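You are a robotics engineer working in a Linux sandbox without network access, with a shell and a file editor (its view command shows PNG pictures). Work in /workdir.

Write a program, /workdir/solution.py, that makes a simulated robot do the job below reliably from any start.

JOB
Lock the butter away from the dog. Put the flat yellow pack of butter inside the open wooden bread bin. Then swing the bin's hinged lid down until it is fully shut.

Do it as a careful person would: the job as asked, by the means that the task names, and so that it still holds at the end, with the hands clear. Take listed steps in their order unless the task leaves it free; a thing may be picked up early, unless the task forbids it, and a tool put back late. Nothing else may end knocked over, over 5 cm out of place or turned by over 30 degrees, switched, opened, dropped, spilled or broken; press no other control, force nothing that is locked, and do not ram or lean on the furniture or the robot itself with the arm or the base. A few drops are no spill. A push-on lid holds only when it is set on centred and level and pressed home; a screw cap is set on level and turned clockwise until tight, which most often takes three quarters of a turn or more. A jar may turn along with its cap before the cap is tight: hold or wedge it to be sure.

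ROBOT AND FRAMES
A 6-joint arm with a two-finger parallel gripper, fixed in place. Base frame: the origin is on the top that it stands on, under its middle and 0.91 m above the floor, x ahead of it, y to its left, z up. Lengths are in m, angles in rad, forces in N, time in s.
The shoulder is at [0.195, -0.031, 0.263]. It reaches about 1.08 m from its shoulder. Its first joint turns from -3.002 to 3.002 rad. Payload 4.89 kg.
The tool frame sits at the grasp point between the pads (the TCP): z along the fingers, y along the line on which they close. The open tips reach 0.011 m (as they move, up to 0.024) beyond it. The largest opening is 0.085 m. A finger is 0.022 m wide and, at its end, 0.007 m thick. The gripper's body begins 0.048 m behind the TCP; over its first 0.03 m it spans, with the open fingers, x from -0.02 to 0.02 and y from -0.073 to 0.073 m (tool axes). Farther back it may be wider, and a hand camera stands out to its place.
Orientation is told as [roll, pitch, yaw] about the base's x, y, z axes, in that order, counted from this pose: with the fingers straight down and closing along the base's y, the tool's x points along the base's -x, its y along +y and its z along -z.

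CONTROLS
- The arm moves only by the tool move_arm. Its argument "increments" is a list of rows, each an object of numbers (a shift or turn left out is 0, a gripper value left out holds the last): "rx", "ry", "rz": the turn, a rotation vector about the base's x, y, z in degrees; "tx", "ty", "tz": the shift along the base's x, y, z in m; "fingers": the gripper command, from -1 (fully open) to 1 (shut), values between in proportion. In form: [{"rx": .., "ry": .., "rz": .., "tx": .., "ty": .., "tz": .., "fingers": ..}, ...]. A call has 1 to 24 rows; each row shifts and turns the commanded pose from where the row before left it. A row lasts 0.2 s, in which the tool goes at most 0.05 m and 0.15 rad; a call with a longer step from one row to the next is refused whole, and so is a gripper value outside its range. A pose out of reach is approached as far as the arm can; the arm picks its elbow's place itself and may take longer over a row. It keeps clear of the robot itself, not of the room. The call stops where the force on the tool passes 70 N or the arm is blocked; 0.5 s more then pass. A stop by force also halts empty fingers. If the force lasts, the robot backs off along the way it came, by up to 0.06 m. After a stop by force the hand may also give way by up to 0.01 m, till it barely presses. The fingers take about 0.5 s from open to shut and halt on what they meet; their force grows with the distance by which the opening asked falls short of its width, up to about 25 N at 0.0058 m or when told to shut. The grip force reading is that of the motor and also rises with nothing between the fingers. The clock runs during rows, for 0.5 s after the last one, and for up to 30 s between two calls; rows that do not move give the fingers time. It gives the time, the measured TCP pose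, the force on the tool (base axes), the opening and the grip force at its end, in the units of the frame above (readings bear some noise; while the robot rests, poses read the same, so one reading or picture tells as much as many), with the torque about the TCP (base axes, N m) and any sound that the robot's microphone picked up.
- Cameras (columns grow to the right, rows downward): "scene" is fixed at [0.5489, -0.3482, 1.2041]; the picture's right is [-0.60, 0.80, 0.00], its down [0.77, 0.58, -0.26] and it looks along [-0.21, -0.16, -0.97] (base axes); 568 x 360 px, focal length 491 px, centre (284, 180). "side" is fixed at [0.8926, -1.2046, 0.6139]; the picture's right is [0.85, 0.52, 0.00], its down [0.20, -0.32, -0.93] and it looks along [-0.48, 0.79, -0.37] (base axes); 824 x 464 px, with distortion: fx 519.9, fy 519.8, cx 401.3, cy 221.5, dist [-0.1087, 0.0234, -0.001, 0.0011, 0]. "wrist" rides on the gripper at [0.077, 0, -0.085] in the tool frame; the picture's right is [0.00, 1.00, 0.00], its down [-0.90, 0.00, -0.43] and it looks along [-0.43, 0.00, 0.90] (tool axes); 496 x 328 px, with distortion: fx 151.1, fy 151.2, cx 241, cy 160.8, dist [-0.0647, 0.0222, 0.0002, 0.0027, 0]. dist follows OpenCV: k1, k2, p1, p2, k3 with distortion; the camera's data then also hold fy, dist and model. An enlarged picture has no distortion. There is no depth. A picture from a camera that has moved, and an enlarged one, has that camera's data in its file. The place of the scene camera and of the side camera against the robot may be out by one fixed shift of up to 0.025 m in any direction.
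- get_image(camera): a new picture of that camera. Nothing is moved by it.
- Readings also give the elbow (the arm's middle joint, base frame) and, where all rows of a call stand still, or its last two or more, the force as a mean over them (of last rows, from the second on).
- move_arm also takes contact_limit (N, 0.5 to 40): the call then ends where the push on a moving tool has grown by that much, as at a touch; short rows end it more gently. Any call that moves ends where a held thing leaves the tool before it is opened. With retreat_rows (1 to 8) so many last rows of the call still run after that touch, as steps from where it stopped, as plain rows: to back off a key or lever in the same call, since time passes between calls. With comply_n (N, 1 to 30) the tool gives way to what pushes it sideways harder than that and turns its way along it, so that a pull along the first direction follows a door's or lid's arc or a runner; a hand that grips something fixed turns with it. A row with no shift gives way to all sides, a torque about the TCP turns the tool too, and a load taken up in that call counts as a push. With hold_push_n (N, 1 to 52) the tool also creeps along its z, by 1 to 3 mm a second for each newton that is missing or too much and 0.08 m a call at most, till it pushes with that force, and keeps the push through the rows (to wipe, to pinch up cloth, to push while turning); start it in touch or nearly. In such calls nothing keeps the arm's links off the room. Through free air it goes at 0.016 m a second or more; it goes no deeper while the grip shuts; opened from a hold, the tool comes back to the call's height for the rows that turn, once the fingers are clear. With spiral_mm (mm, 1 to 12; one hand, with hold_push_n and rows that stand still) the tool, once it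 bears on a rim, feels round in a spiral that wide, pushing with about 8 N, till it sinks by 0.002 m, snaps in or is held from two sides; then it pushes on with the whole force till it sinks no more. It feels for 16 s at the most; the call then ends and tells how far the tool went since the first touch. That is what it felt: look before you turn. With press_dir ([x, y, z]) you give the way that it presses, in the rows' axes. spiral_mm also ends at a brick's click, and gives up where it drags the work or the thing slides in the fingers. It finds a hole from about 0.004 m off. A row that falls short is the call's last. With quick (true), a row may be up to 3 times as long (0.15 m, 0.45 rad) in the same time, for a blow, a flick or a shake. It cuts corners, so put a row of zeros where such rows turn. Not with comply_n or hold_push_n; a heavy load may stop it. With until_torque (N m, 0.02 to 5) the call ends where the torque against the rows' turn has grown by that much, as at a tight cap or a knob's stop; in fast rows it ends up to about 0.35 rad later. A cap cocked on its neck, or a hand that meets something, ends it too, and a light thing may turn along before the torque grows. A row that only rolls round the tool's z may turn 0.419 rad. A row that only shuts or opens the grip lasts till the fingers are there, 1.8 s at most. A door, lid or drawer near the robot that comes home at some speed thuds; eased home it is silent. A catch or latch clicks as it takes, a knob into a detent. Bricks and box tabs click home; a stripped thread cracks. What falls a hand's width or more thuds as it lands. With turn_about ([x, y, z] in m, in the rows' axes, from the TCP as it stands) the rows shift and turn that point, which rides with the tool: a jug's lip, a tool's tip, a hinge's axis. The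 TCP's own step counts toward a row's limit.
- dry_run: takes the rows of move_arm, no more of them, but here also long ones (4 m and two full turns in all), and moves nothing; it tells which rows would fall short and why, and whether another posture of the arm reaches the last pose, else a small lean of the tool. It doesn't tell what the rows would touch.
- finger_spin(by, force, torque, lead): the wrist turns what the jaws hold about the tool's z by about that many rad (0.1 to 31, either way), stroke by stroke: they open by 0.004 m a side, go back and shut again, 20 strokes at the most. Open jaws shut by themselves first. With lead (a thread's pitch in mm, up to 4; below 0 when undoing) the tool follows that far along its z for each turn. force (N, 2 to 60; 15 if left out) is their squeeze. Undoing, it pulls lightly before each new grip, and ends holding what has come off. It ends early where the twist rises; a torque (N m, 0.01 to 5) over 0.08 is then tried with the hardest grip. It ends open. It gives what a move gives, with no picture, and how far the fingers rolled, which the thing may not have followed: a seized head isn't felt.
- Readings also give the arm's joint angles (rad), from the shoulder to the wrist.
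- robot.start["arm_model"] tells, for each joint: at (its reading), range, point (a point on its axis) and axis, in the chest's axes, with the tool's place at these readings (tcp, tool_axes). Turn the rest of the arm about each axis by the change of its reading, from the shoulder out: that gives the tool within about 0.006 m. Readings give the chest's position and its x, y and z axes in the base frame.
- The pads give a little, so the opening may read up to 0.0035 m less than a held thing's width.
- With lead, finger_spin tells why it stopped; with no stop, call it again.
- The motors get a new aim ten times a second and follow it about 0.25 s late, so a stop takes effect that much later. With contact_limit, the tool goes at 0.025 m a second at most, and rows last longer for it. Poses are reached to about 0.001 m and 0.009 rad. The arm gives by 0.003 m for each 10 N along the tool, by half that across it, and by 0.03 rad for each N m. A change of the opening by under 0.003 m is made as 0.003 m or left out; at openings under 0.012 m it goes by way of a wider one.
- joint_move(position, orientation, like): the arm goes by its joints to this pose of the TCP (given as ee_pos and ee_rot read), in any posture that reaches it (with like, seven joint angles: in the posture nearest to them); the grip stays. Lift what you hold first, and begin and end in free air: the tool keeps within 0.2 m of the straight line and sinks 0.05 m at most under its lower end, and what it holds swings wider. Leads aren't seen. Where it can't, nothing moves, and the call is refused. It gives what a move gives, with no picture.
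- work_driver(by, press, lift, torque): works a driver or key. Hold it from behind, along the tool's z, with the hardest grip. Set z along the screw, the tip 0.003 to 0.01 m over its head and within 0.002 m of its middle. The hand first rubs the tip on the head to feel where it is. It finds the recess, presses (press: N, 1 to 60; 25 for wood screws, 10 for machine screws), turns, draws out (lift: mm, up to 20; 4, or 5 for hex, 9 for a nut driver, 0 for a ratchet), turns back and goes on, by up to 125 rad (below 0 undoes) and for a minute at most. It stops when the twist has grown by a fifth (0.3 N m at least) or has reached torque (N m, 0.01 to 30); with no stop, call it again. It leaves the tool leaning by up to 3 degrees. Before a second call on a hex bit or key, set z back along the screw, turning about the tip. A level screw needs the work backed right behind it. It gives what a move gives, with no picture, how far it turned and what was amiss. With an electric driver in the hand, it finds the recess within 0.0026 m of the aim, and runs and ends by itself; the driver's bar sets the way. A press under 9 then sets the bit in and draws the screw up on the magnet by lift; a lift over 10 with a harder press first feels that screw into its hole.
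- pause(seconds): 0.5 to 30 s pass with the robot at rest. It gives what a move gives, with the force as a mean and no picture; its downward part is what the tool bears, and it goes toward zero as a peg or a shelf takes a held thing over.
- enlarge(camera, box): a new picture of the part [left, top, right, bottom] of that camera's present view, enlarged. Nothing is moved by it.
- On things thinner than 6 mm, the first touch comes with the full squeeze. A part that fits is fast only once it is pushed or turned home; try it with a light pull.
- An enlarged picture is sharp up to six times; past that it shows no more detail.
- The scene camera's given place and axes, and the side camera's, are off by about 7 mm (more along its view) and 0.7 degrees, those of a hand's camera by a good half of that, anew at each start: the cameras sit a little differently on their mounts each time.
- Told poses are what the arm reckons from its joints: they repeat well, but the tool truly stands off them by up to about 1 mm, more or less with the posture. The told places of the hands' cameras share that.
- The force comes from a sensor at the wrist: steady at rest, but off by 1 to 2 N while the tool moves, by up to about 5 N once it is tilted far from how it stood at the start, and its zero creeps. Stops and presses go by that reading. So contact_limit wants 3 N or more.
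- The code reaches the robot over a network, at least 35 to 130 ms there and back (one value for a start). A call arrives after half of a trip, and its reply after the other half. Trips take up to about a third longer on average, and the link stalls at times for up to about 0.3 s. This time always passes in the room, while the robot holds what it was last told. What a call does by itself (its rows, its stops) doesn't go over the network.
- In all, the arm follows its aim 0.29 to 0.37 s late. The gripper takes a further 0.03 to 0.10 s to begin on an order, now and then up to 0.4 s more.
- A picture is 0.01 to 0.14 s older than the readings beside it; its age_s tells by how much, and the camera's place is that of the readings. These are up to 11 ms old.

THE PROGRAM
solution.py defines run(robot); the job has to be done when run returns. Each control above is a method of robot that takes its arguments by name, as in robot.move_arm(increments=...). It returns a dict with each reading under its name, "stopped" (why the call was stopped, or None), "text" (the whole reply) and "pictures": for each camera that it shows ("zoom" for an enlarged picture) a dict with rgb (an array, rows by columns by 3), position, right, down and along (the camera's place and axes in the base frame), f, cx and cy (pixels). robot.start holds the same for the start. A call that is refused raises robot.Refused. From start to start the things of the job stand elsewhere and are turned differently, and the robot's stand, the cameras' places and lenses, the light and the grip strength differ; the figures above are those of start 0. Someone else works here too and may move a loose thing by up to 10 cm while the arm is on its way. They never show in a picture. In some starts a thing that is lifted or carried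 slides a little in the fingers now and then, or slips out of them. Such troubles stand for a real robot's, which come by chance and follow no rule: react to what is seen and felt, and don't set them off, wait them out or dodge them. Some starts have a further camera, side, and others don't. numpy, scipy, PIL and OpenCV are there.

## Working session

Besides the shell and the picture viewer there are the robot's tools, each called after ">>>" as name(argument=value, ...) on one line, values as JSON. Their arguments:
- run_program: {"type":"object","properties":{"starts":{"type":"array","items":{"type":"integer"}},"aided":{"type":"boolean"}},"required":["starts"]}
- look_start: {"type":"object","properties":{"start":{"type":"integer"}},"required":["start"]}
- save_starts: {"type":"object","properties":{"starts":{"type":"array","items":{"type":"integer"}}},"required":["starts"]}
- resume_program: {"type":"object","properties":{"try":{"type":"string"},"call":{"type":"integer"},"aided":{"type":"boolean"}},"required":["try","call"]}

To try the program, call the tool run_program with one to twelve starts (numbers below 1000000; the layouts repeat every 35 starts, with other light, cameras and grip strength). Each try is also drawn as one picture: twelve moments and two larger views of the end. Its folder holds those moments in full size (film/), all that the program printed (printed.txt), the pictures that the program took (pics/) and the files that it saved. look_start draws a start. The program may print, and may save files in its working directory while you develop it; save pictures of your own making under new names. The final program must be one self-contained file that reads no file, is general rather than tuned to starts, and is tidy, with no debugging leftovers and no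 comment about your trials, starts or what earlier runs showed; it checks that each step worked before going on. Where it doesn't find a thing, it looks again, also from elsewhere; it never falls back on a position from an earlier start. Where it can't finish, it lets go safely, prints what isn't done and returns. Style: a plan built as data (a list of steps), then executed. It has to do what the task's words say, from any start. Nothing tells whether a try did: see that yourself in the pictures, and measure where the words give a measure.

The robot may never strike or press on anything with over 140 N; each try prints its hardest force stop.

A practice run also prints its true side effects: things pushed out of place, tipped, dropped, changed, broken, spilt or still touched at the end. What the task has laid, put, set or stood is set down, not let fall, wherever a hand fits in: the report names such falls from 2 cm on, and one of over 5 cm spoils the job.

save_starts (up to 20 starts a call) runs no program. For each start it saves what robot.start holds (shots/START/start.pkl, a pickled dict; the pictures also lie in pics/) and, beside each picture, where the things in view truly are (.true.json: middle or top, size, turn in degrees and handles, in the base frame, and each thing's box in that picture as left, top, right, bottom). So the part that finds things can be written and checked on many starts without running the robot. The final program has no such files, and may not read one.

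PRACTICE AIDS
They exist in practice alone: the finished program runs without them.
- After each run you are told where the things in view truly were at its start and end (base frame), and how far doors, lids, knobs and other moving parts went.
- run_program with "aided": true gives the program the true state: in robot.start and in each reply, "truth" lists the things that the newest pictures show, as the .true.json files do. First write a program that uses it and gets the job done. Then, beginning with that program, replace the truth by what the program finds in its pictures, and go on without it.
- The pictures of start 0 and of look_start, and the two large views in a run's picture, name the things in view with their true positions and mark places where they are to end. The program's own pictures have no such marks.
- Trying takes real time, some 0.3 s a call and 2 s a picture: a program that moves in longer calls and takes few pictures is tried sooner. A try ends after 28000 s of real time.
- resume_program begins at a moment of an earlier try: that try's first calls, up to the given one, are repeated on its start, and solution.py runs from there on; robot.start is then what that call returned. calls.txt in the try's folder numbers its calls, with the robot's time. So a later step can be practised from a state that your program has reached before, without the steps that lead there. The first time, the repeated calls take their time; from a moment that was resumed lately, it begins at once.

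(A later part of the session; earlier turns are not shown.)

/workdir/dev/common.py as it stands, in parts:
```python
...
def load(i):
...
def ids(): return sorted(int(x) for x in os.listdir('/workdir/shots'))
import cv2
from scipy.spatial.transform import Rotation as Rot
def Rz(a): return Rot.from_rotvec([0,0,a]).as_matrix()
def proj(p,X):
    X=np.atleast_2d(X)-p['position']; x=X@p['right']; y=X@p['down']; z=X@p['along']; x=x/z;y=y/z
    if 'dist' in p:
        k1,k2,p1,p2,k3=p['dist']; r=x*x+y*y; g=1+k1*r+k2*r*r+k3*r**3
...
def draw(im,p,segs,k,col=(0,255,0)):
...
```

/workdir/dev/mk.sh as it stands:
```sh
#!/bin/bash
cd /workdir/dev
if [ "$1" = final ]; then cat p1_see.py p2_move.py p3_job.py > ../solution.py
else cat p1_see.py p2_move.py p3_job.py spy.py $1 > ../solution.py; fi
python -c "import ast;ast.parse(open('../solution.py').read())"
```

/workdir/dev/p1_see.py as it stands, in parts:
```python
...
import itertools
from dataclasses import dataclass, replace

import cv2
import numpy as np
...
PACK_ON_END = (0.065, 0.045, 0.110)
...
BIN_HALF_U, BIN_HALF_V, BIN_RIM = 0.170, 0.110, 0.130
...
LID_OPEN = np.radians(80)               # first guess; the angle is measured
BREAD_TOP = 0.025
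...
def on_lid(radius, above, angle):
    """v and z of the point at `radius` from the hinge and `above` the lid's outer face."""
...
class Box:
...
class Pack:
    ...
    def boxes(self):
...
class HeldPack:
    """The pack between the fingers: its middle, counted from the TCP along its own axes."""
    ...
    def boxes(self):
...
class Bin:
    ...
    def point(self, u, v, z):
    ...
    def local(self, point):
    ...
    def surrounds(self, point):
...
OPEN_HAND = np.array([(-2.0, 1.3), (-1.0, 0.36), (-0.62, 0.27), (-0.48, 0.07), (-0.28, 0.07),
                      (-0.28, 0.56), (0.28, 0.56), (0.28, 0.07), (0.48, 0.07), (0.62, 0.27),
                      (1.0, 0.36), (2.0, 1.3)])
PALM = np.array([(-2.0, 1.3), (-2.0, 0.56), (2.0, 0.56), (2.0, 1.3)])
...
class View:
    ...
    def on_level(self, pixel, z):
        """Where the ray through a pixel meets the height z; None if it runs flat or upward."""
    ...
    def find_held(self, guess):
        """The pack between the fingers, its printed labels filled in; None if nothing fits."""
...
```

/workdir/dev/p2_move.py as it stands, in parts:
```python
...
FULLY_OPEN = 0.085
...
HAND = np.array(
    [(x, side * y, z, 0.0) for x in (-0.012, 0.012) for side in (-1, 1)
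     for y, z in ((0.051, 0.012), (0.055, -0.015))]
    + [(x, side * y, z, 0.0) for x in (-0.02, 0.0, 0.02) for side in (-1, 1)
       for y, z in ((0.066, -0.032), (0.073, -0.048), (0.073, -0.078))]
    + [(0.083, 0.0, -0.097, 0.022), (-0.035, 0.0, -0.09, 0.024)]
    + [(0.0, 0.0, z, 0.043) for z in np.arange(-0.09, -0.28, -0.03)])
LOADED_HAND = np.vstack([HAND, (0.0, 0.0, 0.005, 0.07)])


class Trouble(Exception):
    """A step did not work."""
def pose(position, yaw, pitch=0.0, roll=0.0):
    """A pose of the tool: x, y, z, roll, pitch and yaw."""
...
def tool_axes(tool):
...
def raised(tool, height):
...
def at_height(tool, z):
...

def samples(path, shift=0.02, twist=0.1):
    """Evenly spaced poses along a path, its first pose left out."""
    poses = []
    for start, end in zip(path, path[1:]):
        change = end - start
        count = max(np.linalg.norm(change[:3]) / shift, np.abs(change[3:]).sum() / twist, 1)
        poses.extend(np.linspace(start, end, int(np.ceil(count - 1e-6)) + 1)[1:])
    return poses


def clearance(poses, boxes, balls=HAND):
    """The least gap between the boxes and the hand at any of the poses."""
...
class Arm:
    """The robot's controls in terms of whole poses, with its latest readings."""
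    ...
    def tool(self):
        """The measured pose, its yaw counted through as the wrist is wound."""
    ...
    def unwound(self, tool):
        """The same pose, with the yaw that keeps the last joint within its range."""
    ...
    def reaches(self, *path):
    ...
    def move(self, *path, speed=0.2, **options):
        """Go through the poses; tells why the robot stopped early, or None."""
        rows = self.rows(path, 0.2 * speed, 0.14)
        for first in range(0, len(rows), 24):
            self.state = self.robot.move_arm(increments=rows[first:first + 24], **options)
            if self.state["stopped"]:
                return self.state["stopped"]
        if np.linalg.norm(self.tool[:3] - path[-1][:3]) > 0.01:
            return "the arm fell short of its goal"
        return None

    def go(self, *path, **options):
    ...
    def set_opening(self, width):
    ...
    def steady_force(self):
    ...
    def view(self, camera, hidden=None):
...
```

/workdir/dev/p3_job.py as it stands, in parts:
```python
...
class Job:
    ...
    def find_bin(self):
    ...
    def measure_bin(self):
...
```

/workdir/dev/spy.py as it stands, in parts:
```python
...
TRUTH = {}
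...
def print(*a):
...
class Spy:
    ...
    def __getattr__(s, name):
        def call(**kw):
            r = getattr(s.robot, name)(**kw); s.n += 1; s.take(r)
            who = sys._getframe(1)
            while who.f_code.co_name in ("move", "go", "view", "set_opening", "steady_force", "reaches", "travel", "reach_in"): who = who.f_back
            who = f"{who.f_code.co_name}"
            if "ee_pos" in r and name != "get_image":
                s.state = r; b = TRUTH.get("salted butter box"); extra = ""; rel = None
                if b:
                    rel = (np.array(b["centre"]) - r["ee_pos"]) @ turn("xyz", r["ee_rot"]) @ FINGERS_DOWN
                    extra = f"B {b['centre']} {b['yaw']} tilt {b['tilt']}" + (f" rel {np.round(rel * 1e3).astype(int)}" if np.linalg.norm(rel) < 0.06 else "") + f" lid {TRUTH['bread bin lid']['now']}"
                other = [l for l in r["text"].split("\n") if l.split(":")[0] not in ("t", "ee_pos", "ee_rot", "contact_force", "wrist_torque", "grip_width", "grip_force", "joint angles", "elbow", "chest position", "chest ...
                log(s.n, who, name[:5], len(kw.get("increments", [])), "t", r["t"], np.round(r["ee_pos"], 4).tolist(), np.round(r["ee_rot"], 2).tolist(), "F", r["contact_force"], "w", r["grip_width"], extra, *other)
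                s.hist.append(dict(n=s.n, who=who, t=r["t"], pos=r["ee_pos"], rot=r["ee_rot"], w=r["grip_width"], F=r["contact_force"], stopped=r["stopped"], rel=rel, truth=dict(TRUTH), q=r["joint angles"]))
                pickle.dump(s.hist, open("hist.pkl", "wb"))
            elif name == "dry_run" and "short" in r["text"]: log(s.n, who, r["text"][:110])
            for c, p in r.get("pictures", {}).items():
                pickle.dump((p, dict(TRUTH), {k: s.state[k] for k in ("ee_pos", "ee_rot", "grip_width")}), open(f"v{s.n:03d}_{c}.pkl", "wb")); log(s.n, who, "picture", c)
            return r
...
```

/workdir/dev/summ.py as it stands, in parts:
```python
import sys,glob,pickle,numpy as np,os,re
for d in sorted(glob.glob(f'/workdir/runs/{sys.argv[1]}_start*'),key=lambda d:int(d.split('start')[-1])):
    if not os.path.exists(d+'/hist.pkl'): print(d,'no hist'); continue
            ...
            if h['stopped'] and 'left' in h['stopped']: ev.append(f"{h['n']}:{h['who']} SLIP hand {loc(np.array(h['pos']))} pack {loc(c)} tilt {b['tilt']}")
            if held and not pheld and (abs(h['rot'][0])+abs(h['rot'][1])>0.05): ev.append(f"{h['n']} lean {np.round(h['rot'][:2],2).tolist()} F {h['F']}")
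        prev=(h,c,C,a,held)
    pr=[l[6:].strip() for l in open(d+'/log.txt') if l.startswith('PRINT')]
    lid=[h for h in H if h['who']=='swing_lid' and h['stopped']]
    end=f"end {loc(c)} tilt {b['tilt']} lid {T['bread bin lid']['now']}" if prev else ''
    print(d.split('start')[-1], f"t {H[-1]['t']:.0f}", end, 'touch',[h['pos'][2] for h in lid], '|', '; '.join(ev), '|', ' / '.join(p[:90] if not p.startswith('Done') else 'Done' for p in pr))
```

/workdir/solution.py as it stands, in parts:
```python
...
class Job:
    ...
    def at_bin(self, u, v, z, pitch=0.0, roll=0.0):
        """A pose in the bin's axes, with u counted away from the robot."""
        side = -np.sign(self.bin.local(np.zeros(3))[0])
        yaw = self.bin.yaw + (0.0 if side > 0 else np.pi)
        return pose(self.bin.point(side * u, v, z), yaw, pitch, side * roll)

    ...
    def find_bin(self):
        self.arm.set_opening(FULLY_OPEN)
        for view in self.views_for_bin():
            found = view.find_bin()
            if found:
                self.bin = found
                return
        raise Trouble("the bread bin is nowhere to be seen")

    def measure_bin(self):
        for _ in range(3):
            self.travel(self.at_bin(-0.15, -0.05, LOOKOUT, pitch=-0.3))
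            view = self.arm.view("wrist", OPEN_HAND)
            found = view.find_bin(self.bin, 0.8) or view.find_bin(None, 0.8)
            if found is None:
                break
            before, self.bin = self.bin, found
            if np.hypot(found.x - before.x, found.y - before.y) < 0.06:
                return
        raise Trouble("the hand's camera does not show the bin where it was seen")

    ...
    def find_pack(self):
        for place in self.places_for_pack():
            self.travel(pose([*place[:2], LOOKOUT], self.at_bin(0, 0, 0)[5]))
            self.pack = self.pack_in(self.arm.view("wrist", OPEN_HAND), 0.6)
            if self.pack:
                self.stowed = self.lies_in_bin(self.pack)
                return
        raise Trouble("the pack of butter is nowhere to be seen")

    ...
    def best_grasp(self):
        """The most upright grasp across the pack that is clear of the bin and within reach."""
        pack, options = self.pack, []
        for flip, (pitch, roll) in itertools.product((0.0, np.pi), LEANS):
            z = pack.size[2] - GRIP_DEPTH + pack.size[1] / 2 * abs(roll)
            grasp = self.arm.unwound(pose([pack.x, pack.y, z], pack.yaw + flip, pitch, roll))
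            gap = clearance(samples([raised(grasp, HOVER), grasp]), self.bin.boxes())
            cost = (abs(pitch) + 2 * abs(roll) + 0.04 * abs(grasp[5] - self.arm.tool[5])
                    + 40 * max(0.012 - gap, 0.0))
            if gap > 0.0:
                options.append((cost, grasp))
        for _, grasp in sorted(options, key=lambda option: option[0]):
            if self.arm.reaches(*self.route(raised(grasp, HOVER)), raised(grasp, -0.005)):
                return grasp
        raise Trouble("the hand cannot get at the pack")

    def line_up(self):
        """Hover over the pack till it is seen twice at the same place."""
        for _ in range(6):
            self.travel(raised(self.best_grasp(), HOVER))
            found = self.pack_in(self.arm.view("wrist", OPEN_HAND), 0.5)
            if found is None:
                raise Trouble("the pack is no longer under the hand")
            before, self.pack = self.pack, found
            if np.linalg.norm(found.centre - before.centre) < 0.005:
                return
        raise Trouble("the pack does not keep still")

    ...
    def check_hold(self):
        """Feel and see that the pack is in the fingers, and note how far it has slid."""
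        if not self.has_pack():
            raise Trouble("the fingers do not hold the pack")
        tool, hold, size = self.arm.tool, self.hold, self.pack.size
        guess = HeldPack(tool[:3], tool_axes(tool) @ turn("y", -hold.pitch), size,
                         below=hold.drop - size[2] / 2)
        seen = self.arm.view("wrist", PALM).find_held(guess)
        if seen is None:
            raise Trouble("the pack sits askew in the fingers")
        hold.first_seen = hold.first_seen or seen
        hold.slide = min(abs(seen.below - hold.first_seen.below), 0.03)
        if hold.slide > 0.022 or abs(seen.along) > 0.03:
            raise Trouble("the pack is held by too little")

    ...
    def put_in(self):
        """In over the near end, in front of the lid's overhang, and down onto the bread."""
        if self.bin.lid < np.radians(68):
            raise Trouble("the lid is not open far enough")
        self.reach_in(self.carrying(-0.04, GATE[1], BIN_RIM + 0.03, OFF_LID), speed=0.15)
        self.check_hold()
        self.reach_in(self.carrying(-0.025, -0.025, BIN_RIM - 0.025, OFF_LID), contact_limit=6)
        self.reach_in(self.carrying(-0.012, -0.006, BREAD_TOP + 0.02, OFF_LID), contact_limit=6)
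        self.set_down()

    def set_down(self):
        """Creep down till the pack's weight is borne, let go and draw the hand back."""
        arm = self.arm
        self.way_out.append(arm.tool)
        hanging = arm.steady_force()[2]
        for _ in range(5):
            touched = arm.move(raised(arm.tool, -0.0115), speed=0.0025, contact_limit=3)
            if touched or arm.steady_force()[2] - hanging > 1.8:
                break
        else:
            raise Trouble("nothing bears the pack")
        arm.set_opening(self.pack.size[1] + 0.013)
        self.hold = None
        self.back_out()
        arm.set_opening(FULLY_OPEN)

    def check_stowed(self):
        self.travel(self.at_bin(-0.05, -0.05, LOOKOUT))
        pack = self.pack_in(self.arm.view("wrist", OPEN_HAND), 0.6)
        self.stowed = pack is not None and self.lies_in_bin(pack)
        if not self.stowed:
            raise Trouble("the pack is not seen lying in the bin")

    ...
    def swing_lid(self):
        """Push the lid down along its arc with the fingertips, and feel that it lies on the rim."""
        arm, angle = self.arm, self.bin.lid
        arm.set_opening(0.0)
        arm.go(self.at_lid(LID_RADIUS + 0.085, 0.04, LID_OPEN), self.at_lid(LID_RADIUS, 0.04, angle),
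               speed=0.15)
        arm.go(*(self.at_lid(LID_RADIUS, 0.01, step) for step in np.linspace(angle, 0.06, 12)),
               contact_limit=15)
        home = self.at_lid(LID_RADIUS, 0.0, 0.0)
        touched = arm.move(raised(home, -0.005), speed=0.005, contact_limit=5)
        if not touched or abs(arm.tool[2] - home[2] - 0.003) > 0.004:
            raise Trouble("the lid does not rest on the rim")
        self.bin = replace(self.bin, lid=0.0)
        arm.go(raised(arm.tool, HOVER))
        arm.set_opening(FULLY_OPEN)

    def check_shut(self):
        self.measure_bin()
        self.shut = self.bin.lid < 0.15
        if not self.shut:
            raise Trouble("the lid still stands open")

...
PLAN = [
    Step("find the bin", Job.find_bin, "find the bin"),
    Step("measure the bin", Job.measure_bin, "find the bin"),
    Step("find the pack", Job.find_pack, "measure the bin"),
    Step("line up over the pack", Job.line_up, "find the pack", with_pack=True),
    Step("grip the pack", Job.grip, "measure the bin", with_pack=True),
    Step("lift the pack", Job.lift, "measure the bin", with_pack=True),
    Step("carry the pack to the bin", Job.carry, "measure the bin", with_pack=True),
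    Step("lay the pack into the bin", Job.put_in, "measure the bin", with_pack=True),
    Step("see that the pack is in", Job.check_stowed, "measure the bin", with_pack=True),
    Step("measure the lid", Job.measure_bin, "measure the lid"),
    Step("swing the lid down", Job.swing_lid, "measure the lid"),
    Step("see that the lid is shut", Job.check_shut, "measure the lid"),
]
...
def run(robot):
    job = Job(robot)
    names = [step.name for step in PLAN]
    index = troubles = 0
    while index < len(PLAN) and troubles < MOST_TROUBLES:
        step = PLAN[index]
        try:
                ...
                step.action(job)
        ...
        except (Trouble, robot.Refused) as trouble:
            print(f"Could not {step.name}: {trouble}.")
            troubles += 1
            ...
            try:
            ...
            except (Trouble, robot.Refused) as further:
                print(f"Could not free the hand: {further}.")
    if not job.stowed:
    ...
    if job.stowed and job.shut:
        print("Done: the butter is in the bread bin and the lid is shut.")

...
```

```bash
cd /workdir/dev; python - <<'E'
from common import *
s,T=load(3); m=s['arm_model']
for k in m: print(k,np.round(m[k],4).tolist() if not isinstance(m[k],str) else m[k])
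P=[]
for i in ids():
    s,T=load(i); t=T['bread bin inside']; C=np.array(t.get('centre',t.get('top'))); R=Rz(np.radians(t['yaw']))
    loc=lambda p:((np.array(p)-C*[1,1,0])@R).round(2).tolist()
    if i<35 or True: P.append((tuple(loc(s['ee_pos'])),tuple(loc([0.06,0,0])[:2]),tuple(loc(s['elbow'])),t['yaw'],i))
for p in sorted(P,key=lambda p:-p[0][1])[:4]+sorted(P,key=lambda p:p[0][1])[:4]+sorted(P,key=lambda p:-p[2][1])[:4]+sorted(P,key=lambda p:-p[1][1])[:3]: print(p)
s,T=load(8); p=s['pictures']['scene']; im=cv2.resize(p['rgb'][:,:,::-1],None,fx=3,fy=3,interpolation=cv2.INTER_CUBIC); im=np.uint8(255*(im/255.)**0.6)
for x in np.arange(-0.2,0.31,0.05): draw(im,p,[(np.array([x,-0.3,0.1]),np.array([x,0.3,0.1]))],3,(0,255,0) if abs(x)>1e-6 else (0,0,255))
for y in np.arange(-0.3,0.31,0.05): draw(im,p,[(np.array([-0.2,y,0.1]),np.array([0.3,y,0.1]))],3,(0,255,0) if abs(y)>1e-6 else (0,0,255))
cv2.imwrite('/workdir/view/a.png',im[:600,:900])
E
grep -c best_grasp ../runs/013_start3/log.txt; grep best_grasp ../runs/013_start3/log.txt | sed -n 12,60p | cut -c33-125 | sed 's/the arm would meet the robot.s body/body/' | tr '\n' '|' | cut -c1-2500
```

```text
at [-0.3828, -0.1494, 0.0, 1.4655, 1.3163, 1.5708, -0.3831]
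range [[-2.9671, 2.9671], [-1.6581, 1.9548], [0.0, 0.0], [0.0349, 2.8623], [-1.1519, 4.7648], [-2.9671, 2.9671], [-3.0543, 3.0543]]
point [[0.06, 0.0, 0.0], [0.1115, 0.128, 0.0], [0.1115, 0.128, 0.0], [0.0039, 0.0301, 0.4203], [0.3559, -0.1115, 0.519], [0.4033, 0.0063, 0.519], [0.4961, -0.0311, 0.4191]]
axis [[0.0, 0.0, 1.0], [0.3734, 0.9277, 0.0], [0.0, 0.0, 0.0], [0.3734, 0.9277, 0.0], [-0.3734, -0.9277, 0.0], [-0.9277, 0.3734, -0.0001], [0.0001, 0.0, -1.0]]
53
row 4 (row 4: body; short by 0.075 m and 0.0 rad; no clear po|row 5, 6, 7, 8 (row 5: body; short by 0.002 m and 0.175 rad; |row 4 (row 4: body; short by 0.061 m and 0.0 rad; no clear po|row 4 (row 4: body; short by 0.042 m and 0.0 rad; no clear po|row 2, 3, 4 (row 2: body; short by 0.009 m and 0.07 rad; no c|row 4, 5, 6, 7, 8 (row 4: body; short by 0.003 m and 0.227 ra|row 4 (row 4: body; short by 0.07 m and 0.0 rad; no clear pos|row 4, 5, 6, 7 (row 4: body; short by 0.002 m and 0.175 rad; |row 6, 7, 8 (row 6: body; short by 0.007 m and 0.628 rad; no |row 4 (row 4: body; short by 0.047 m and 0.0 rad; no clear po|row 2, 3, 4 (row 2: body; short by 0.005 m and 0.052 rad; no |row 4 (row 4: body; short by 0.031 m and 0.0 rad; no clear po|row 2, 3, 4 (row 2: body; short by 0.014 m and 0.157 rad; no |row 4, 5, 6, 7, 8 (row 4: body; short by 0.006 m and 0.489 ra|row 4, 5, 6, 7, 8 (row 4: body; short by 0.002 m and 0.157 ra|row 4, 5, 6, 7, 8 (row 4: body; short by 0.003 m and 0.297 ra|row 4 (row 4: body; short by 0.061 m and 0.0 rad; no clear po|row 4 (row 4: body; short by 0.072 m and 0.0 rad; no clear po|row 4, 5, 6, 7 (row 4: body; short by 0.003 m and 0.209 rad; |row 6, 7, 8 (row 6: body; short by 0.008 m and 0.681 rad; no |row 4 (row 4: body; short by 0.036 m and 0.0 rad; no clear po|row 2, 3, 4 (row 2: body; short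 by 0.012 m and 0.14 rad; no c|row 4 (row 4: body; short by 0.02 m and 0.0 rad; no clear pos|row 2, 3, 4 (row 2: body; short by 0.018 m and 0.244 rad; no |row 4, 5, 6, 7, 8 (row 4: body; short by 0.005 m and 0.384 ra|row 4, 5, 6, 7, 8 (row 4: body; short by 0.006 m and 0.559 ra|row 4, 5, 6, 7, 8 (row 4: body; short by 0.001 m and 0.105 ra|row 4, 5, 6, 7, 8 (row 4: body; short by 0.004 m and 0.367 ra|row 4 (row 4: body; short by 0.047 m and 0.0 rad; no clear po|row 2, 3, 4 (row 2: body; short by 0.006 m and 0.087 rad; no |row 4, 5, 6, 7 (row 4: body; short by 0.003 m and 0.227 rad; |row 8 (row 8: body; short by 0.02 m and 0.0 rad; no clear pos|row 4 (row 4: body; short by 0.025 m and 0.0 rad; no clear po|row 2, 3, 4 (row 2: body; short by 0.016 m and 0.244 rad; no |row 4, 5, 6, 7, 8 (row 4: body; short by 0.004 m and 0.314 ra|row 4, 5, 6, 7, 8 (row 4: body; short by 0.007 m and 0.646 ra|row 5, 6, 7, 8 (row 5: body; short by 0.008 m and 0.646 rad; |row 4, 5, 6, 7, 8 (row 4: body; short by 0.006 m and 0.489 ra|row 4 (row 4: body; short by 0.033 m and 0.0 rad; no clear po|row 3, 4, 5 (row 3: body; short by 0.013 m and 0.192 rad; no |row 4, 5, 6, 7, 8 (rTraceback (most recent call last):
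  File "<stdin>", line 3, in <module>
    return _wrapfunc(a, 'round', decimals=decimals, out=out)
    return _wrapit(obj, method, *args, **kwds)
    result = getattr(arr, method)(*args, **kwds)
numpy._core._exceptions._UFuncOutputCastingError: Cannot cast ufunc 'multiply' output from dtype('float64') to dtype('bool') with casting rule 'same_kind'
```

View /workdir/view/a.png

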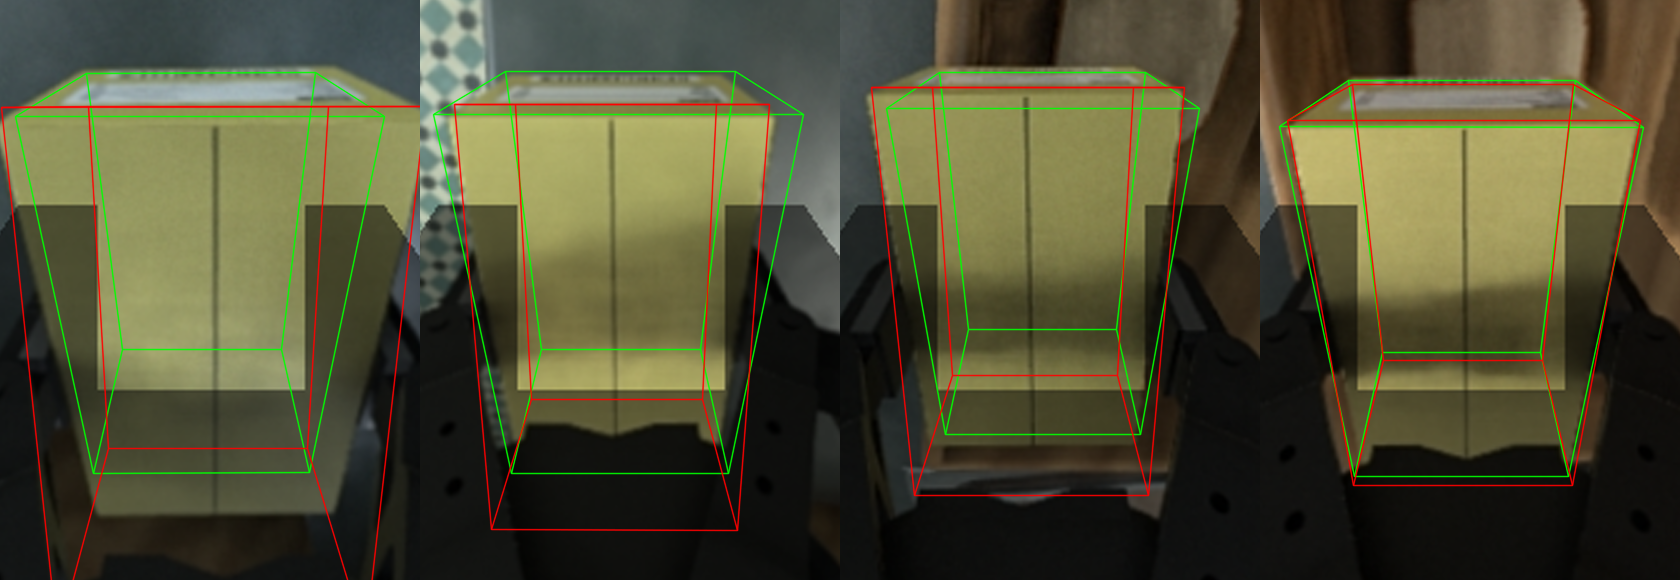

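```bash
cd /workdir/dev; python - <<'E'
from common import *
P=[]
for i in ids():
    s,T=load(i); t=T['bread bin inside']; C=np.array(t.get('centre',t.get('top'))); R=Rz(np.radians(t['yaw']))
    loc=lambda p:((np.array(p)-C*[1,1,0])@R).round(2).tolist()
    P.append((tuple(loc(s['ee_pos'])),tuple(loc([0.06,0,0])[:2]),tuple(loc(s['elbow'])),t['yaw'],i))
for p in sorted(P,key=lambda p:-p[0][1])[:3]+sorted(P,key=lambda p:p[0][1])[:3]+sorted(P,key=lambda p:-p[2][1])[:3]+sorted(P,key=lambda p:-p[1][1])[:2]: print(p)
ims=[]
for i in (8,3):
    s,T=load(i); p=s['pictures']['scene']; im=cv2.resize(p['rgb'][:,:,::-1],None,fx=3,fy=3,interpolation=cv2.INTER_CUBIC); im=np.uint8(255*(im/255.)**0.6)
    for x in np.arange(-0.2,0.31,0.1): draw(im,p,[(np.array([x,-0.3,0.1]),np.array([x,0.3,0.1]))],3,(0,255,0) if abs(x)>1e-6 else (0,0,255))
    for y in np.arange(-0.3,0.31,0.1): draw(im,p,[(np.array([-0.2,y,0.1]),np.array([0.3,y,0.1]))],3,(0,255,0) if abs(y)>1e-6 else (0,0,255))
    ims.append(cv2.resize(im,None,fx=.5,fy=.5,interpolation=cv2.INTER_AREA))
import pickle
p=pickle.load(open('/workdir/runs/013_start3/v024_wrist.pkl','rb'))[0]; im=cv2.resize(p['rgb'][:,:,::-1],None,fx=1.65,fy=1.65,interpolation=cv2.INTER_CUBIC); ims[1]=np.zeros_like(ims[0]); ims[1][:540,:818]=np.uint8(255*(im/255.)**0.6)[:540]
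cv2.imwrite('/workdir/view/a.png',np.hstack(ims))
E
```

```text
((-0.57, 0.3, 0.49), (-0.91, 0.05), (-1.0, 0.03, 0.68), -45.0, 19)
((-0.56, 0.29, 0.5), (-0.86, 0.0), (-0.95, -0.03, 0.68), -45.0, 2)
((-0.53, 0.29, 0.54), (-0.86, 0.0), (-0.92, -0.02, 0.68), -45.0, 3)
((-0.57, -0.41, 0.54), (-0.91, 0.05), (-0.87, -0.01, 0.68), -45.0, 39)
((-0.56, -0.37, 0.47), (-0.86, 0.0), (-0.86, 0.04, 0.69), -45.0, 38)
((-0.52, -0.32, 0.54), (-0.86, 0.0), (-0.87, 0.03, 0.69), -45.0, 6)
((-0.53, -0.1, 0.58), (-0.86, 0.05), (-0.94, 0.15, 0.67), -45.0, 93)
((-0.53, -0.15, 0.49), (-0.91, 0.05), (-0.96, 0.12, 0.68), -45.0, 49)
((-0.54, -0.17, 0.51), (-0.91, 0.05), (-0.95, 0.12, 0.68), -45.0, 52)
((-0.42, -0.28, 0.49), (-0.86, 0.05), (-0.83, 0.02, 0.69), -45.0, 1)
((-0.51, -0.14, 0.47), (-0.91, 0.05), (-0.95, 0.1, 0.68), -45.0, 4)
```

View /workdir/view/a.png

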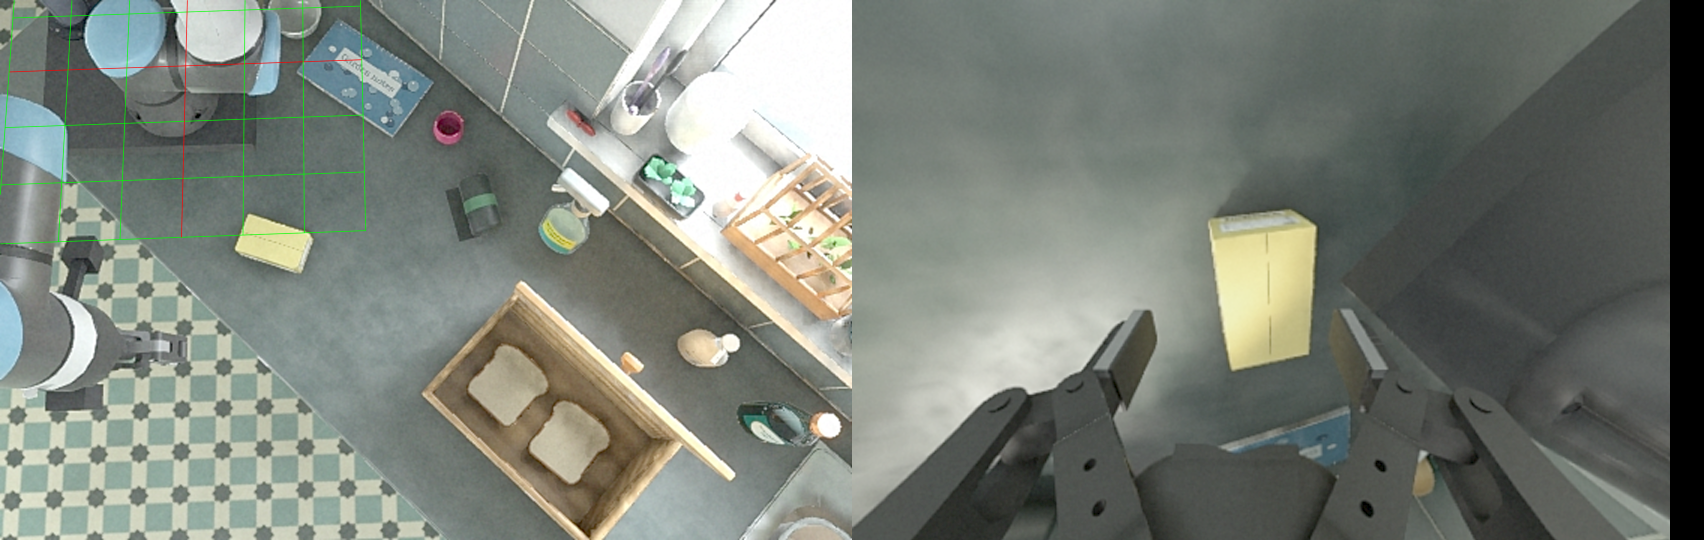

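```bash
cd /workdir/dev; cat > x2.py <<'E'

def run(robot):
    robot = Spy(robot)
    job = Job(robot); arm = job.arm
    job.find_bin(); job.measure_bin()
    arm.set_opening(0)
    def P():
        arm.view("wrist"); t = TRUTH["salted butter box"]; return np.array(t["centre"]), t["yaw"], t["tilt"]
    arm.go(pose([0.42,0.25,0.2],0.6))
    for push, pitch, d in ((5,0.5,0.04),(10,0.5,0.04),(15,0.5,0.04),(10,0.0,0.04),(10,-0.5,0.04)):
        c,_,_ = P()
        yaw = 0.78
        t = pose([c[0],c[1],0.045],yaw,pitch); t[:3] -= 0.024*tool_axes(t)[:,2]
        arm.go(raised(t,0.03))
        s = arm.move(raised(t,-0.01), speed=0.01, contact_limit=4)
        z = arm.tool[2]-t[2]
        s2 = arm.move(arm.tool, hold_push_n=push, press_dir=[0,0,-1])
        s3 = arm.move(arm.tool+[d*0.707,d*0.707,0,0,0,0], speed=0.04, hold_push_n=push, press_dir=[0,0,-1])
        F = arm.state["contact_force"]
        arm.go(raised(arm.tool,0.05))
        c2,y,tilt = P()
        print(push,pitch,"touch",round(z,4),"moved",np.round(c2-c,3),y,tilt,F,s2,s3)
E
./mk.sh x2.py
```

```text
(no output)
```

>>> run_program(starts=[34], aided=true)

```text
start 34: the program ran to its end; ended at 56 s after 41 calls; force stops 0; side effects: none; picture: runs/014_start34/film.png
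truly, at the start (base frame, m): salted butter box middle [0.281, 0.153, 0.023], turned -53.0 degrees; bread bin inside top [0.643, 0.629, 0.012], turned 45.0 degrees; bread bin lid middle [0.584, 0.689, 0.253], turned to 80.0 degrees (shut 0.0, open 88.0)
truly, at the end (base frame, m): salted butter box middle [0.458, 0.332, 0.023], turned -44.0 degrees; bread bin inside top [0.643, 0.629, 0.012], turned 45.0 degrees; bread bin lid middle [0.584, 0.689, 0.253], turned to 80.0 degrees (shut 0.0, open 88.0); bin liner roll middle [0.285, 0.534, 0.028], turned 13.0 degrees; slice of bread middle [0.591, 0.576, 0.019]; pink measuring cup middle [0.141, 0.495, 0.024], turned 45.0 degrees; spray trigger middle [0.311, 0.65, 0.213], turned to -0.0 degrees (shut 0.0, open 22.0); bread bin middle [0.643, 0.629, 0.065], turned 45.0 degrees; kitchen spray bottle middle [0.334, 0.674, 0.134], turned 45.0 degrees; slice of bread middle [0.687, 0.671, 0.019]; garden notebook middle [0.03, 0.349, 0.004], turned 53.0 degrees; red ribbon bow middle [0.22, 0.678, 0.235], turned 45.0 degrees
truly, parts that move: bread bin lid turns from 0 (shut) to 88 (open) degrees: 80 at the start, 80 to 80 on the way, 80 at the end; spray trigger turns from 0 (shut) to 22 (open) degrees: -0 at the start, -0 to -0 on the way, -0 at the end; extractor wall switch turns from -9 (shut) to 9 (open) degrees: -9 at the start, -9 to -9 on the way, -9 at the end
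5 0.5 touch -0.01 moved [0.065 0.069 0.   ] -46.0 0 [-0.3, -1.1, 1.6] None None
10 0.5 touch 0.0049 moved [0.029 0.028 0.   ] -46.0 0 [-0.9, -4.4, 10.9] None None
15 0.5 touch 0.005 moved [0.027 0.027 0.   ] -46.0 0 [-4.0, -3.4, 14.1] None None
10 0.0 touch -0.0005 moved [0.028 0.028 0.   ] -46.0 0 [-2.8, -3.6, 11.5] None None
10 -0.5 touch 0.0051 moved [0.028 0.027 0.   ] -44.0 0 [-3.5, -5.3, 10.8] None None
```

```bash
cd /workdir/dev; cat > p3_job.py <<'E'


# ------------------------------------------------------------------------------------- the job

LOOKOUT = 0.42          # height of the TCP for looking round; it clears the open lid
ELBOW_ROOM = 0.50       # a high hand nearer to the first joint would swing the elbow backward
HOVER = 0.07            # height over the grasp for the last look at the pack
GRIP_DEPTH = 0.020      # how far under the pack's top the TCP grips
MARGIN = 0.025          # gap that free moves keep from the bin
TIGHT_MARGIN = 0.010    # gap that guarded moves keep from it
BACK_STRIP = 0.20       # from this v on, the counter is left to the things along the wall
GATE = (-0.29, -0.035)  # u and v beside the bin, from where the hand reaches in
OFF_LID = 0.06          # roll that keeps the wrist off the overhanging lid
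LID_RADIUS = 0.185      # how far from the hinge the fingertips push the lid


class Job:
    """What is known of the things, and the steps that PLAN is made of."""

    def __init__(self, robot):
        self.arm = Arm(robot)
        self.bin = self.pack = None
        self.gripped = None     # the pack as it was seen in the fingers before the lift
        self.slide = 0.0        # how far it has slid in them since
        self.way_out = []
        self.stowed = self.shut = False

    # Places and ways

    @property
    def side(self):
        """1 if the bin's u points away from the robot, else -1."""
        return 1 if self.bin.local(np.zeros(3))[0] < 0 else -1

    def at_bin(self, u, v, z, pitch=0.0, roll=0.0):
        """A pose in the bin's axes, with u counted away from the robot."""
        yaw = self.bin.yaw + (0.0 if self.side > 0 else np.pi)
        return pose(self.bin.point(self.side * u, v, z), yaw, pitch, self.side * roll)

    def u_and_v(self, position):
        return self.bin.local(position[:3])[:2] * [self.side, 1]

    def carrying(self, u, v, underside, roll=0.0):
        """The pose that holds the pack with its underside at a given height."""
        return self.at_bin(u, v, underside + self.pack.size[2] - GRIP_DEPTH + self.slide, roll=roll)

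    def at_lid(self, radius, above, angle):
        """The pose with the shut fingertips over a point of the lid, well aside of its knob."""
        place = on_lid(radius, above + TIP_RADIUS, angle)
        return by_tips(self.at_bin(-0.12, *place, pitch=-0.5, roll=-0.25))

    def has_room(self, *path):
        """Whether the hand stays off the bin and the back strip on this path, and reaches it."""
        strip = Box(self.bin.point(0, BACK_STRIP + 0.1, 0), self.bin.axes, np.array([1, 0.1, 0.3]))
        return (clearance(samples(path), [*self.bin.boxes(), strip]) > TIGHT_MARGIN
                and self.arm.reaches(*self.route(path[0]), *path[1:]))

    def route(self, goal):
        """Up, across and down to the goal, no higher than the bin requires."""
        here, goal = self.arm.tool, self.arm.unwound(goal)
        balls = LOADED_HAND if self.gripped else HAND
        for level in np.arange(0.0, LOOKOUT + 0.01, 0.02):
            ends = [at_height(tool, max(tool[2], level)) for tool in (here, goal)]
            if clearance(ends + samples(ends), self.bin.boxes(), balls) > MARGIN:
                break
        return [*ends, goal]

    def travel(self, goal):
        self.arm.go(*self.route(goal), speed=0.15 if self.gripped else 0.2)

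    def reach_in(self, goal, **options):
        self.way_out.append(self.arm.tool)
        self.arm.go(goal, **options)

    def back_out(self):
        way, self.way_out = self.way_out[::-1], []
        if way:
            self.arm.go(*way, speed=0.1)

    # Finding things

    def views_for_bin(self):
        """The fixed cameras, then all cameras with the hand out where the scene camera faces."""
        arm = self.arm
        for camera in arm.fixed_cameras:
            yield arm.view(camera)
        scene = arm.view("scene")
        aim = scene.on_level(scene.middle, 0.0)[:2] - arm.pivot
        for distance in (ELBOW_ROOM + 0.05, ELBOW_ROOM + 0.2):
            place = arm.pivot + distance * aim / np.linalg.norm(aim)
            arm.go(pose([*place, LOOKOUT + 0.06], np.arctan2(aim[1], aim[0]), pitch=-0.2))
            yield arm.view("wrist", OPEN_HAND)
            for camera in arm.fixed_cameras:
                yield arm.view(camera)

    def find_bin(self):
        for view in self.views_for_bin():
            found = view.find_bin()
            if found:
                self.bin = found
                return
        raise Trouble("the bread bin is nowhere to be seen")

    def look_at_bin(self):
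        self.travel(self.at_bin(-0.15, -0.05, LOOKOUT, pitch=-0.3))
        return self.arm.view("wrist", OPEN_HAND)

    def measure_bin(self):
        for _ in range(3):
            view = self.look_at_bin()
            found = view.find_bin(self.bin, 0.8) or view.find_bin(None, 0.8)
            if found is None:
                break
            before, self.bin = self.bin, found
            if np.hypot(found.x - before.x, found.y - before.y) < 0.06:
                return
        raise Trouble("the hand's camera does not show the bin where it was seen")

    def pack_in(self, view, least_match):
        """The pack on the counter or in the bin; yellow things along the wall do not count."""
        pack = view.find_pack(0.0, least_match)
        if pack and self.bin.surrounds(pack.centre):
            return view.find_pack(BREAD_TOP, least_match)
        return pack if pack and self.u_and_v(pack.centre)[1] < BACK_STRIP else None

    def places_for_pack(self):
        """u and v of where the fixed cameras show the pack, then of all the free counter."""
        for camera in self.arm.fixed_cameras:
            pack = self.pack_in(self.arm.view(camera), 0.4)
            if pack:
                yield self.u_and_v(pack.centre)
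        yield from ((-0.05, -0.05), (-0.3, -0.1), (-0.55, -0.05), (0.0, -0.22))

    def find_pack(self):
        for u, v in self.places_for_pack():
            distance = np.linalg.norm(self.at_bin(u, v, 0.0)[:2] - self.arm.pivot)
            stand_off = max(ELBOW_ROOM - distance, 0.0)
            self.travel(self.at_bin(u + stand_off, v, LOOKOUT, np.arctan2(stand_off, LOOKOUT)))
            pack = self.pack_in(self.arm.view("wrist", OPEN_HAND), 0.6)
            if pack:
                self.pack, self.stowed = pack, self.lies_in_bin(pack)
                return
        raise Trouble("the pack of butter is nowhere to be seen")

    def lies_in_bin(self, pack):
        return self.bin.surrounds(pack.centre) and pack.size != PACK_ON_END

    # Moving the pack

    def best_grasp(self):
        """An upright grasp across the lying pack, with the least turn; None if none has room."""
        pack = self.pack
        if pack.size == PACK_ON_END:
            return None
        position = [pack.x, pack.y, pack.size[2] - GRIP_DEPTH]
        grasps = [self.arm.unwound(pose(position, pack.yaw + flip)) for flip in (0.0, np.pi)]
        grasps.sort(key=lambda grasp: abs(grasp[5] - self.arm.tool[5]))
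        return next((grasp for grasp in grasps
                     if self.has_room(raised(grasp, HOVER), raised(grasp, -0.005))), None)

    def best_drag(self):
        """Poses for the fingertips on the pack's top, and with the pack drawn along the counter."""
        u, v = self.u_and_v(self.pack.centre)
        goal = (-0.44 if u > -0.4 else -0.36), min(v, 0.0)
        for pitch, twist in itertools.product((-0.5, 0.5), np.radians([0, 90, -90, 45, -45])):
            ends = [self.at_bin(*place, self.pack.size[2] + TIP_RADIUS, pitch) + [0, 0, 0, 0, 0, twist]
                    for place in ((u, v), goal)]
            start, end = (by_tips(self.arm.unwound(tool)) for tool in ends)
            if abs(end[5] - start[5]) < 0.1 and self.has_room(raised(start, 0.04), start, end):
                return start, end
        raise Trouble("the hand cannot get at the pack")

    def make_room(self):
        """Draw a pack that cannot be gripped into the open, with the shut fingertips on its top."""
        if self.best_grasp() is not None:
            return
        arm = self.arm
        start, end = self.best_drag()
        arm.set_opening(0.0)
        self.travel(raised(start, 0.04))
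        if not arm.move(raised(start, -0.008), speed=0.01, contact_limit=4):
            raise Trouble("the pack is no longer under the hand")
        for goal in (arm.tool, at_height(end, arm.tool[2])):
            arm.move(goal, speed=0.06, hold_push_n=9, press_dir=[0, 0, -1])
        arm.go(at_height(arm.tool, end[2] + HOVER))
        arm.set_opening(FULLY_OPEN)
        self.find_pack()

    def line_up(self):
        """Hover over the pack till it is seen at the place that the hand was sent to."""
        for _ in range(6):
            self.travel(raised(self.grasp(), HOVER))
            found = self.pack_in(self.arm.view("wrist", OPEN_HAND), 0.5)
            if found is None or self.bin.surrounds(found.centre):
                raise Trouble("the pack is no longer under the hand")
            before, self.pack = self.pack, found
            if np.linalg.norm(found.centre - before.centre) < 0.006:
                return
        raise Trouble("the pack does not keep still")

    def grasp(self):
        grasp = self.best_grasp()
        if grasp is None:
            raise Trouble("there is no room to grip the pack where it now lies")
        return grasp

    def grip(self):
        grasp = self.grasp()
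        self.travel(raised(grasp, HOVER))
        self.arm.go(grasp, contact_limit=6)
        self.arm.set_opening(0.0)
        self.gripped, self.slide = self.see_held(), 0.0

    def fingers_full(self):
        return abs(self.arm.opening - self.pack.size[1]) < 0.007

    def see_held(self):
        """Feel and see that the pack sits squarely in the fingers."""
        if not self.fingers_full():
            raise Trouble("the fingers do not hold the pack")
        tool, size = self.arm.tool, self.pack.size
        guess = HeldPack(tool[:3], tool_axes(tool), size, below=size[2] / 2 - GRIP_DEPTH)
        seen = self.arm.view("wrist", PALM).find_held(guess)
        if seen is None or abs(seen.along) > 0.03:
            raise Trouble("the pack sits askew in the fingers")
        return seen

    def check_hold(self):
        self.slide = min(abs(self.see_held().below - self.gripped.below), 0.03)
        if self.slide > 0.022:
            raise Trouble("the pack has slid too far out of the fingers")

    def lift(self):
        self.arm.go(raised(self.arm.tool, HOVER), speed=0.1)
        self.check_hold()

    def carry(self):
        self.travel(self.carrying(*GATE, BIN_RIM + 0.03))
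        self.check_hold()

    def put_in(self):
        """In over the near end, in front of the lid's overhang, and down onto the bread."""
        if self.bin.lid < np.radians(68):
            raise Trouble("the lid is not open far enough")
        self.reach_in(self.carrying(-0.04, GATE[1], BIN_RIM + 0.03, OFF_LID), speed=0.15)
        self.check_hold()
        self.reach_in(self.carrying(-0.025, -0.025, BIN_RIM - 0.025, OFF_LID), contact_limit=6)
        self.reach_in(self.carrying(-0.012, -0.006, BREAD_TOP + 0.02, OFF_LID), contact_limit=6)
        self.set_down()

    def set_down(self):
        """Creep down till the pack's weight is borne, let go and draw the hand back."""
        arm = self.arm
        self.way_out.append(arm.tool)
        hanging = arm.steady_force()[2]
        for _ in range(5):
            touched = arm.move(raised(arm.tool, -0.0115), speed=0.0025, contact_limit=3)
            if touched or arm.steady_force()[2] - hanging > 1.8:
                break
        else:
            raise Trouble("nothing bears the pack")
        arm.set_opening(self.pack.size[1] + 0.013)
        self.gripped = None
        self.back_out()
        arm.set_opening(FULLY_OPEN)

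    def check_stowed(self):
        pack = self.pack_in(self.look_at_bin(), 0.6)
        self.stowed = pack is not None and self.lies_in_bin(pack)
        if not self.stowed:
            raise Trouble("the pack is not seen lying in the bin")

    # Shutting the lid

    def swing_lid(self):
        """Push the lid down along its arc with the fingertips, and feel that it lies on the rim."""
        arm, angle = self.arm, self.bin.lid
        arm.set_opening(0.0)
        arm.go(self.at_lid(LID_RADIUS + 0.085, 0.03, max(angle, LID_OPEN)),
               self.at_lid(LID_RADIUS, 0.03, angle), speed=0.15)
        arm.go(*(self.at_lid(LID_RADIUS, 0.0, step) for step in np.linspace(angle, 0.06, 12)),
               contact_limit=15)
        home = self.at_lid(LID_RADIUS, 0.0, 0.0)
        touched = arm.move(raised(home, -0.008), speed=0.005, contact_limit=5)
        if not touched or abs(arm.tool[2] - home[2]) > 0.004:
            raise Trouble("the lid does not rest on the rim")
        self.bin = replace(self.bin, lid=0.0)
        arm.go(raised(arm.tool, HOVER))
        arm.set_opening(FULLY_OPEN)

    def check_shut(self):
        self.measure_bin()
        self.shut = self.bin.lid < 0.15
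        if not self.shut:
            raise Trouble("the lid still stands open")

    # After a trouble

    def free_hand(self):
        """Leave the bin, set a held pack down on the counter, rise and open the fingers."""
        arm = self.arm
        self.back_out()
        if self.gripped and self.fingers_full():
            spare = GATE[0] - 0.07, GATE[1]
            self.travel(self.carrying(*spare, BIN_RIM))
            arm.move(self.carrying(*spare, 0.02), contact_limit=6)
            self.set_down()
        self.gripped = None
        if arm.opening > 0.02:
            arm.set_opening(FULLY_OPEN)
        if arm.tool[2] < LOOKOUT - HOVER:
            arm.go(raised(arm.tool, HOVER))
        arm.set_opening(FULLY_OPEN)


@dataclass
class Step:
    name: str
    action: Callable[[Job], None]
    back_to: str            # the step from which the work is taken up after a trouble
    tries: int = 3
    fetching: bool = False  # left out once the pack lies in the bin


PLAN = [
    Step("find the bin", Job.find_bin, "find the bin", tries=2),
    Step("measure the bin", Job.measure_bin, "find the bin"),
    Step("find the pack", Job.find_pack, "measure the bin"),
    Step("make room to grip the pack", Job.make_room, "measure the bin", 5, fetching=True),
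    Step("line up over the pack", Job.line_up, "find the pack", 6, fetching=True),
    Step("grip the pack", Job.grip, "measure the bin", 6, fetching=True),
    Step("lift the pack", Job.lift, "find the pack", 15, fetching=True),
    Step("carry the pack to the bin", Job.carry, "measure the bin", 8, fetching=True),
    Step("lay the pack into the bin", Job.put_in, "measure the bin", 5, fetching=True),
    Step("see that the pack is in", Job.check_stowed, "measure the bin", fetching=True),
    Step("measure the lid", Job.measure_bin, "measure the lid"),
    Step("swing the lid down", Job.swing_lid, "measure the lid"),
    Step("see that the lid is shut", Job.check_shut, "measure the lid"),
]


def run(robot):
    job = Job(robot)
    names = [step.name for step in PLAN]
    failures = dict.fromkeys(names, 0)
    index = 0
    while index < len(PLAN):
        step = PLAN[index]
        try:
            if not (step.fetching and job.stowed):
                step.action(job)
            index += 1
        except (Trouble, robot.Refused) as trouble:
            print(f"Could not {step.name}: {trouble}.")
            try:
                job.free_hand()
            except (Trouble, robot.Refused) as further:
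                print(f"Could not free the hand: {further}.")
            failures[step.name] += 1
            if failures[step.name] >= step.tries:
                break
            index = names.index(step.back_to)
    if job.stowed and job.shut:
        print("Done: the butter is in the bread bin and the lid is shut.")
    elif job.stowed:
        print("Not done: the butter is in the bread bin, but the lid is not shut.")
    else:
        print("Not done: the butter is not in the bread bin, and the lid is not shut.")
E
python - <<'E'
s=open('p1_see.py').read()
s=s.replace("from dataclasses import dataclass, replace\n","from dataclasses import dataclass, replace\nfrom typing import Callable\n")
open('p1_see.py','w').write(s)
s=open('p2_move.py').read()
s=s.replace('''LOADED_HAND = np.vstack([HAND, (0.0, 0.0, 0.005, 0.07)])
''','''LOADED_HAND = np.vstack([HAND, (0.0, 0.0, 0.005, 0.07)])
TIP_REACH, TIP_RADIUS = 0.015, 0.013            # the shut fingertips as one ball beyond the TCP
''')
s=s.replace('''def samples(path''','''def by_tips(tool):
    """The pose that has the shut fingertips where this one has the TCP."""
    return np.append(tool[:3] - TIP_REACH * tool_axes(tool)[:, 2], tool[3:])


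def samples(path''')
s=s.replace('''                return self.state["stopped"]
''','''                return self.state["stopped"].split(";")[0]
''')
open('p2_move.py','w').write(s)
s=open('spy.py').read()
s=s.replace('s.hist.append(dict(n=s.n,','s.hist.append(dict(rows=kw.get("increments"), text=r["text"], n=s.n,')
s=s.replace('"reaches", "travel", "reach_in")','"reaches", "travel", "reach_in", "has_room", "<genexpr>", "look_at_bin")')
open('spy.py','w').write(s)
s=open('summ.py').read()
s=s.replace("    pr=[l[6:]",'''    worst=-1
    for a_,b_ in zip(H,H[1:]):
        if not b_.get('rows') or not prev: continue
        p=np.array(a_['pos']); R=Rot.from_euler('xyz',a_['rot'])
        for r in b_['rows']:
            p=p+[r.get(k,0) for k in('tx','ty','tz')]; R=Rot.from_rotvec([r.get(k,0) for k in('rx','ry','rz')],degrees=True)*R
            worst=max(worst,back(p,R))
    pr=[l[6:]''').replace("f\"t {H[-1]['t']:.0f}\"","f\"t {H[-1]['t']:.0f} elbow {worst:.2f}\"")
s=s.replace("for d in sorted(",'''from scipy.spatial.transform import Rotation as Rot
def back(p,R):
    w=p+R.apply([0,0,0.263])-[0.06,0,0.263]; r=np.sqrt(max(w[0]**2+w[1]**2-0.134**2,1e-6))-0.1; z=w[2]; d=min(np.hypot(r,z),0.816)
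    return -0.425*np.cos(np.arctan2(z,r)+np.arccos(np.clip((0.425**2+d*d-0.392**2)/(0.85*d),-1,1)))
for d in sorted(''',1)
s=s.replace("            if held and not pheld and (abs","            if h['who']=='make_room' and h['stopped']: ev.append(f\"{h['n']} drag-touch {np.round(h['rot'],1).tolist()}\")\n            if held and not pheld and (abs")
s=s.replace("p[:90] if not","p[10:80] if p.startswith('Could') else p if not")
open('summ.py','w').write(s)
E
./mk.sh
```

```text
(no output)
```

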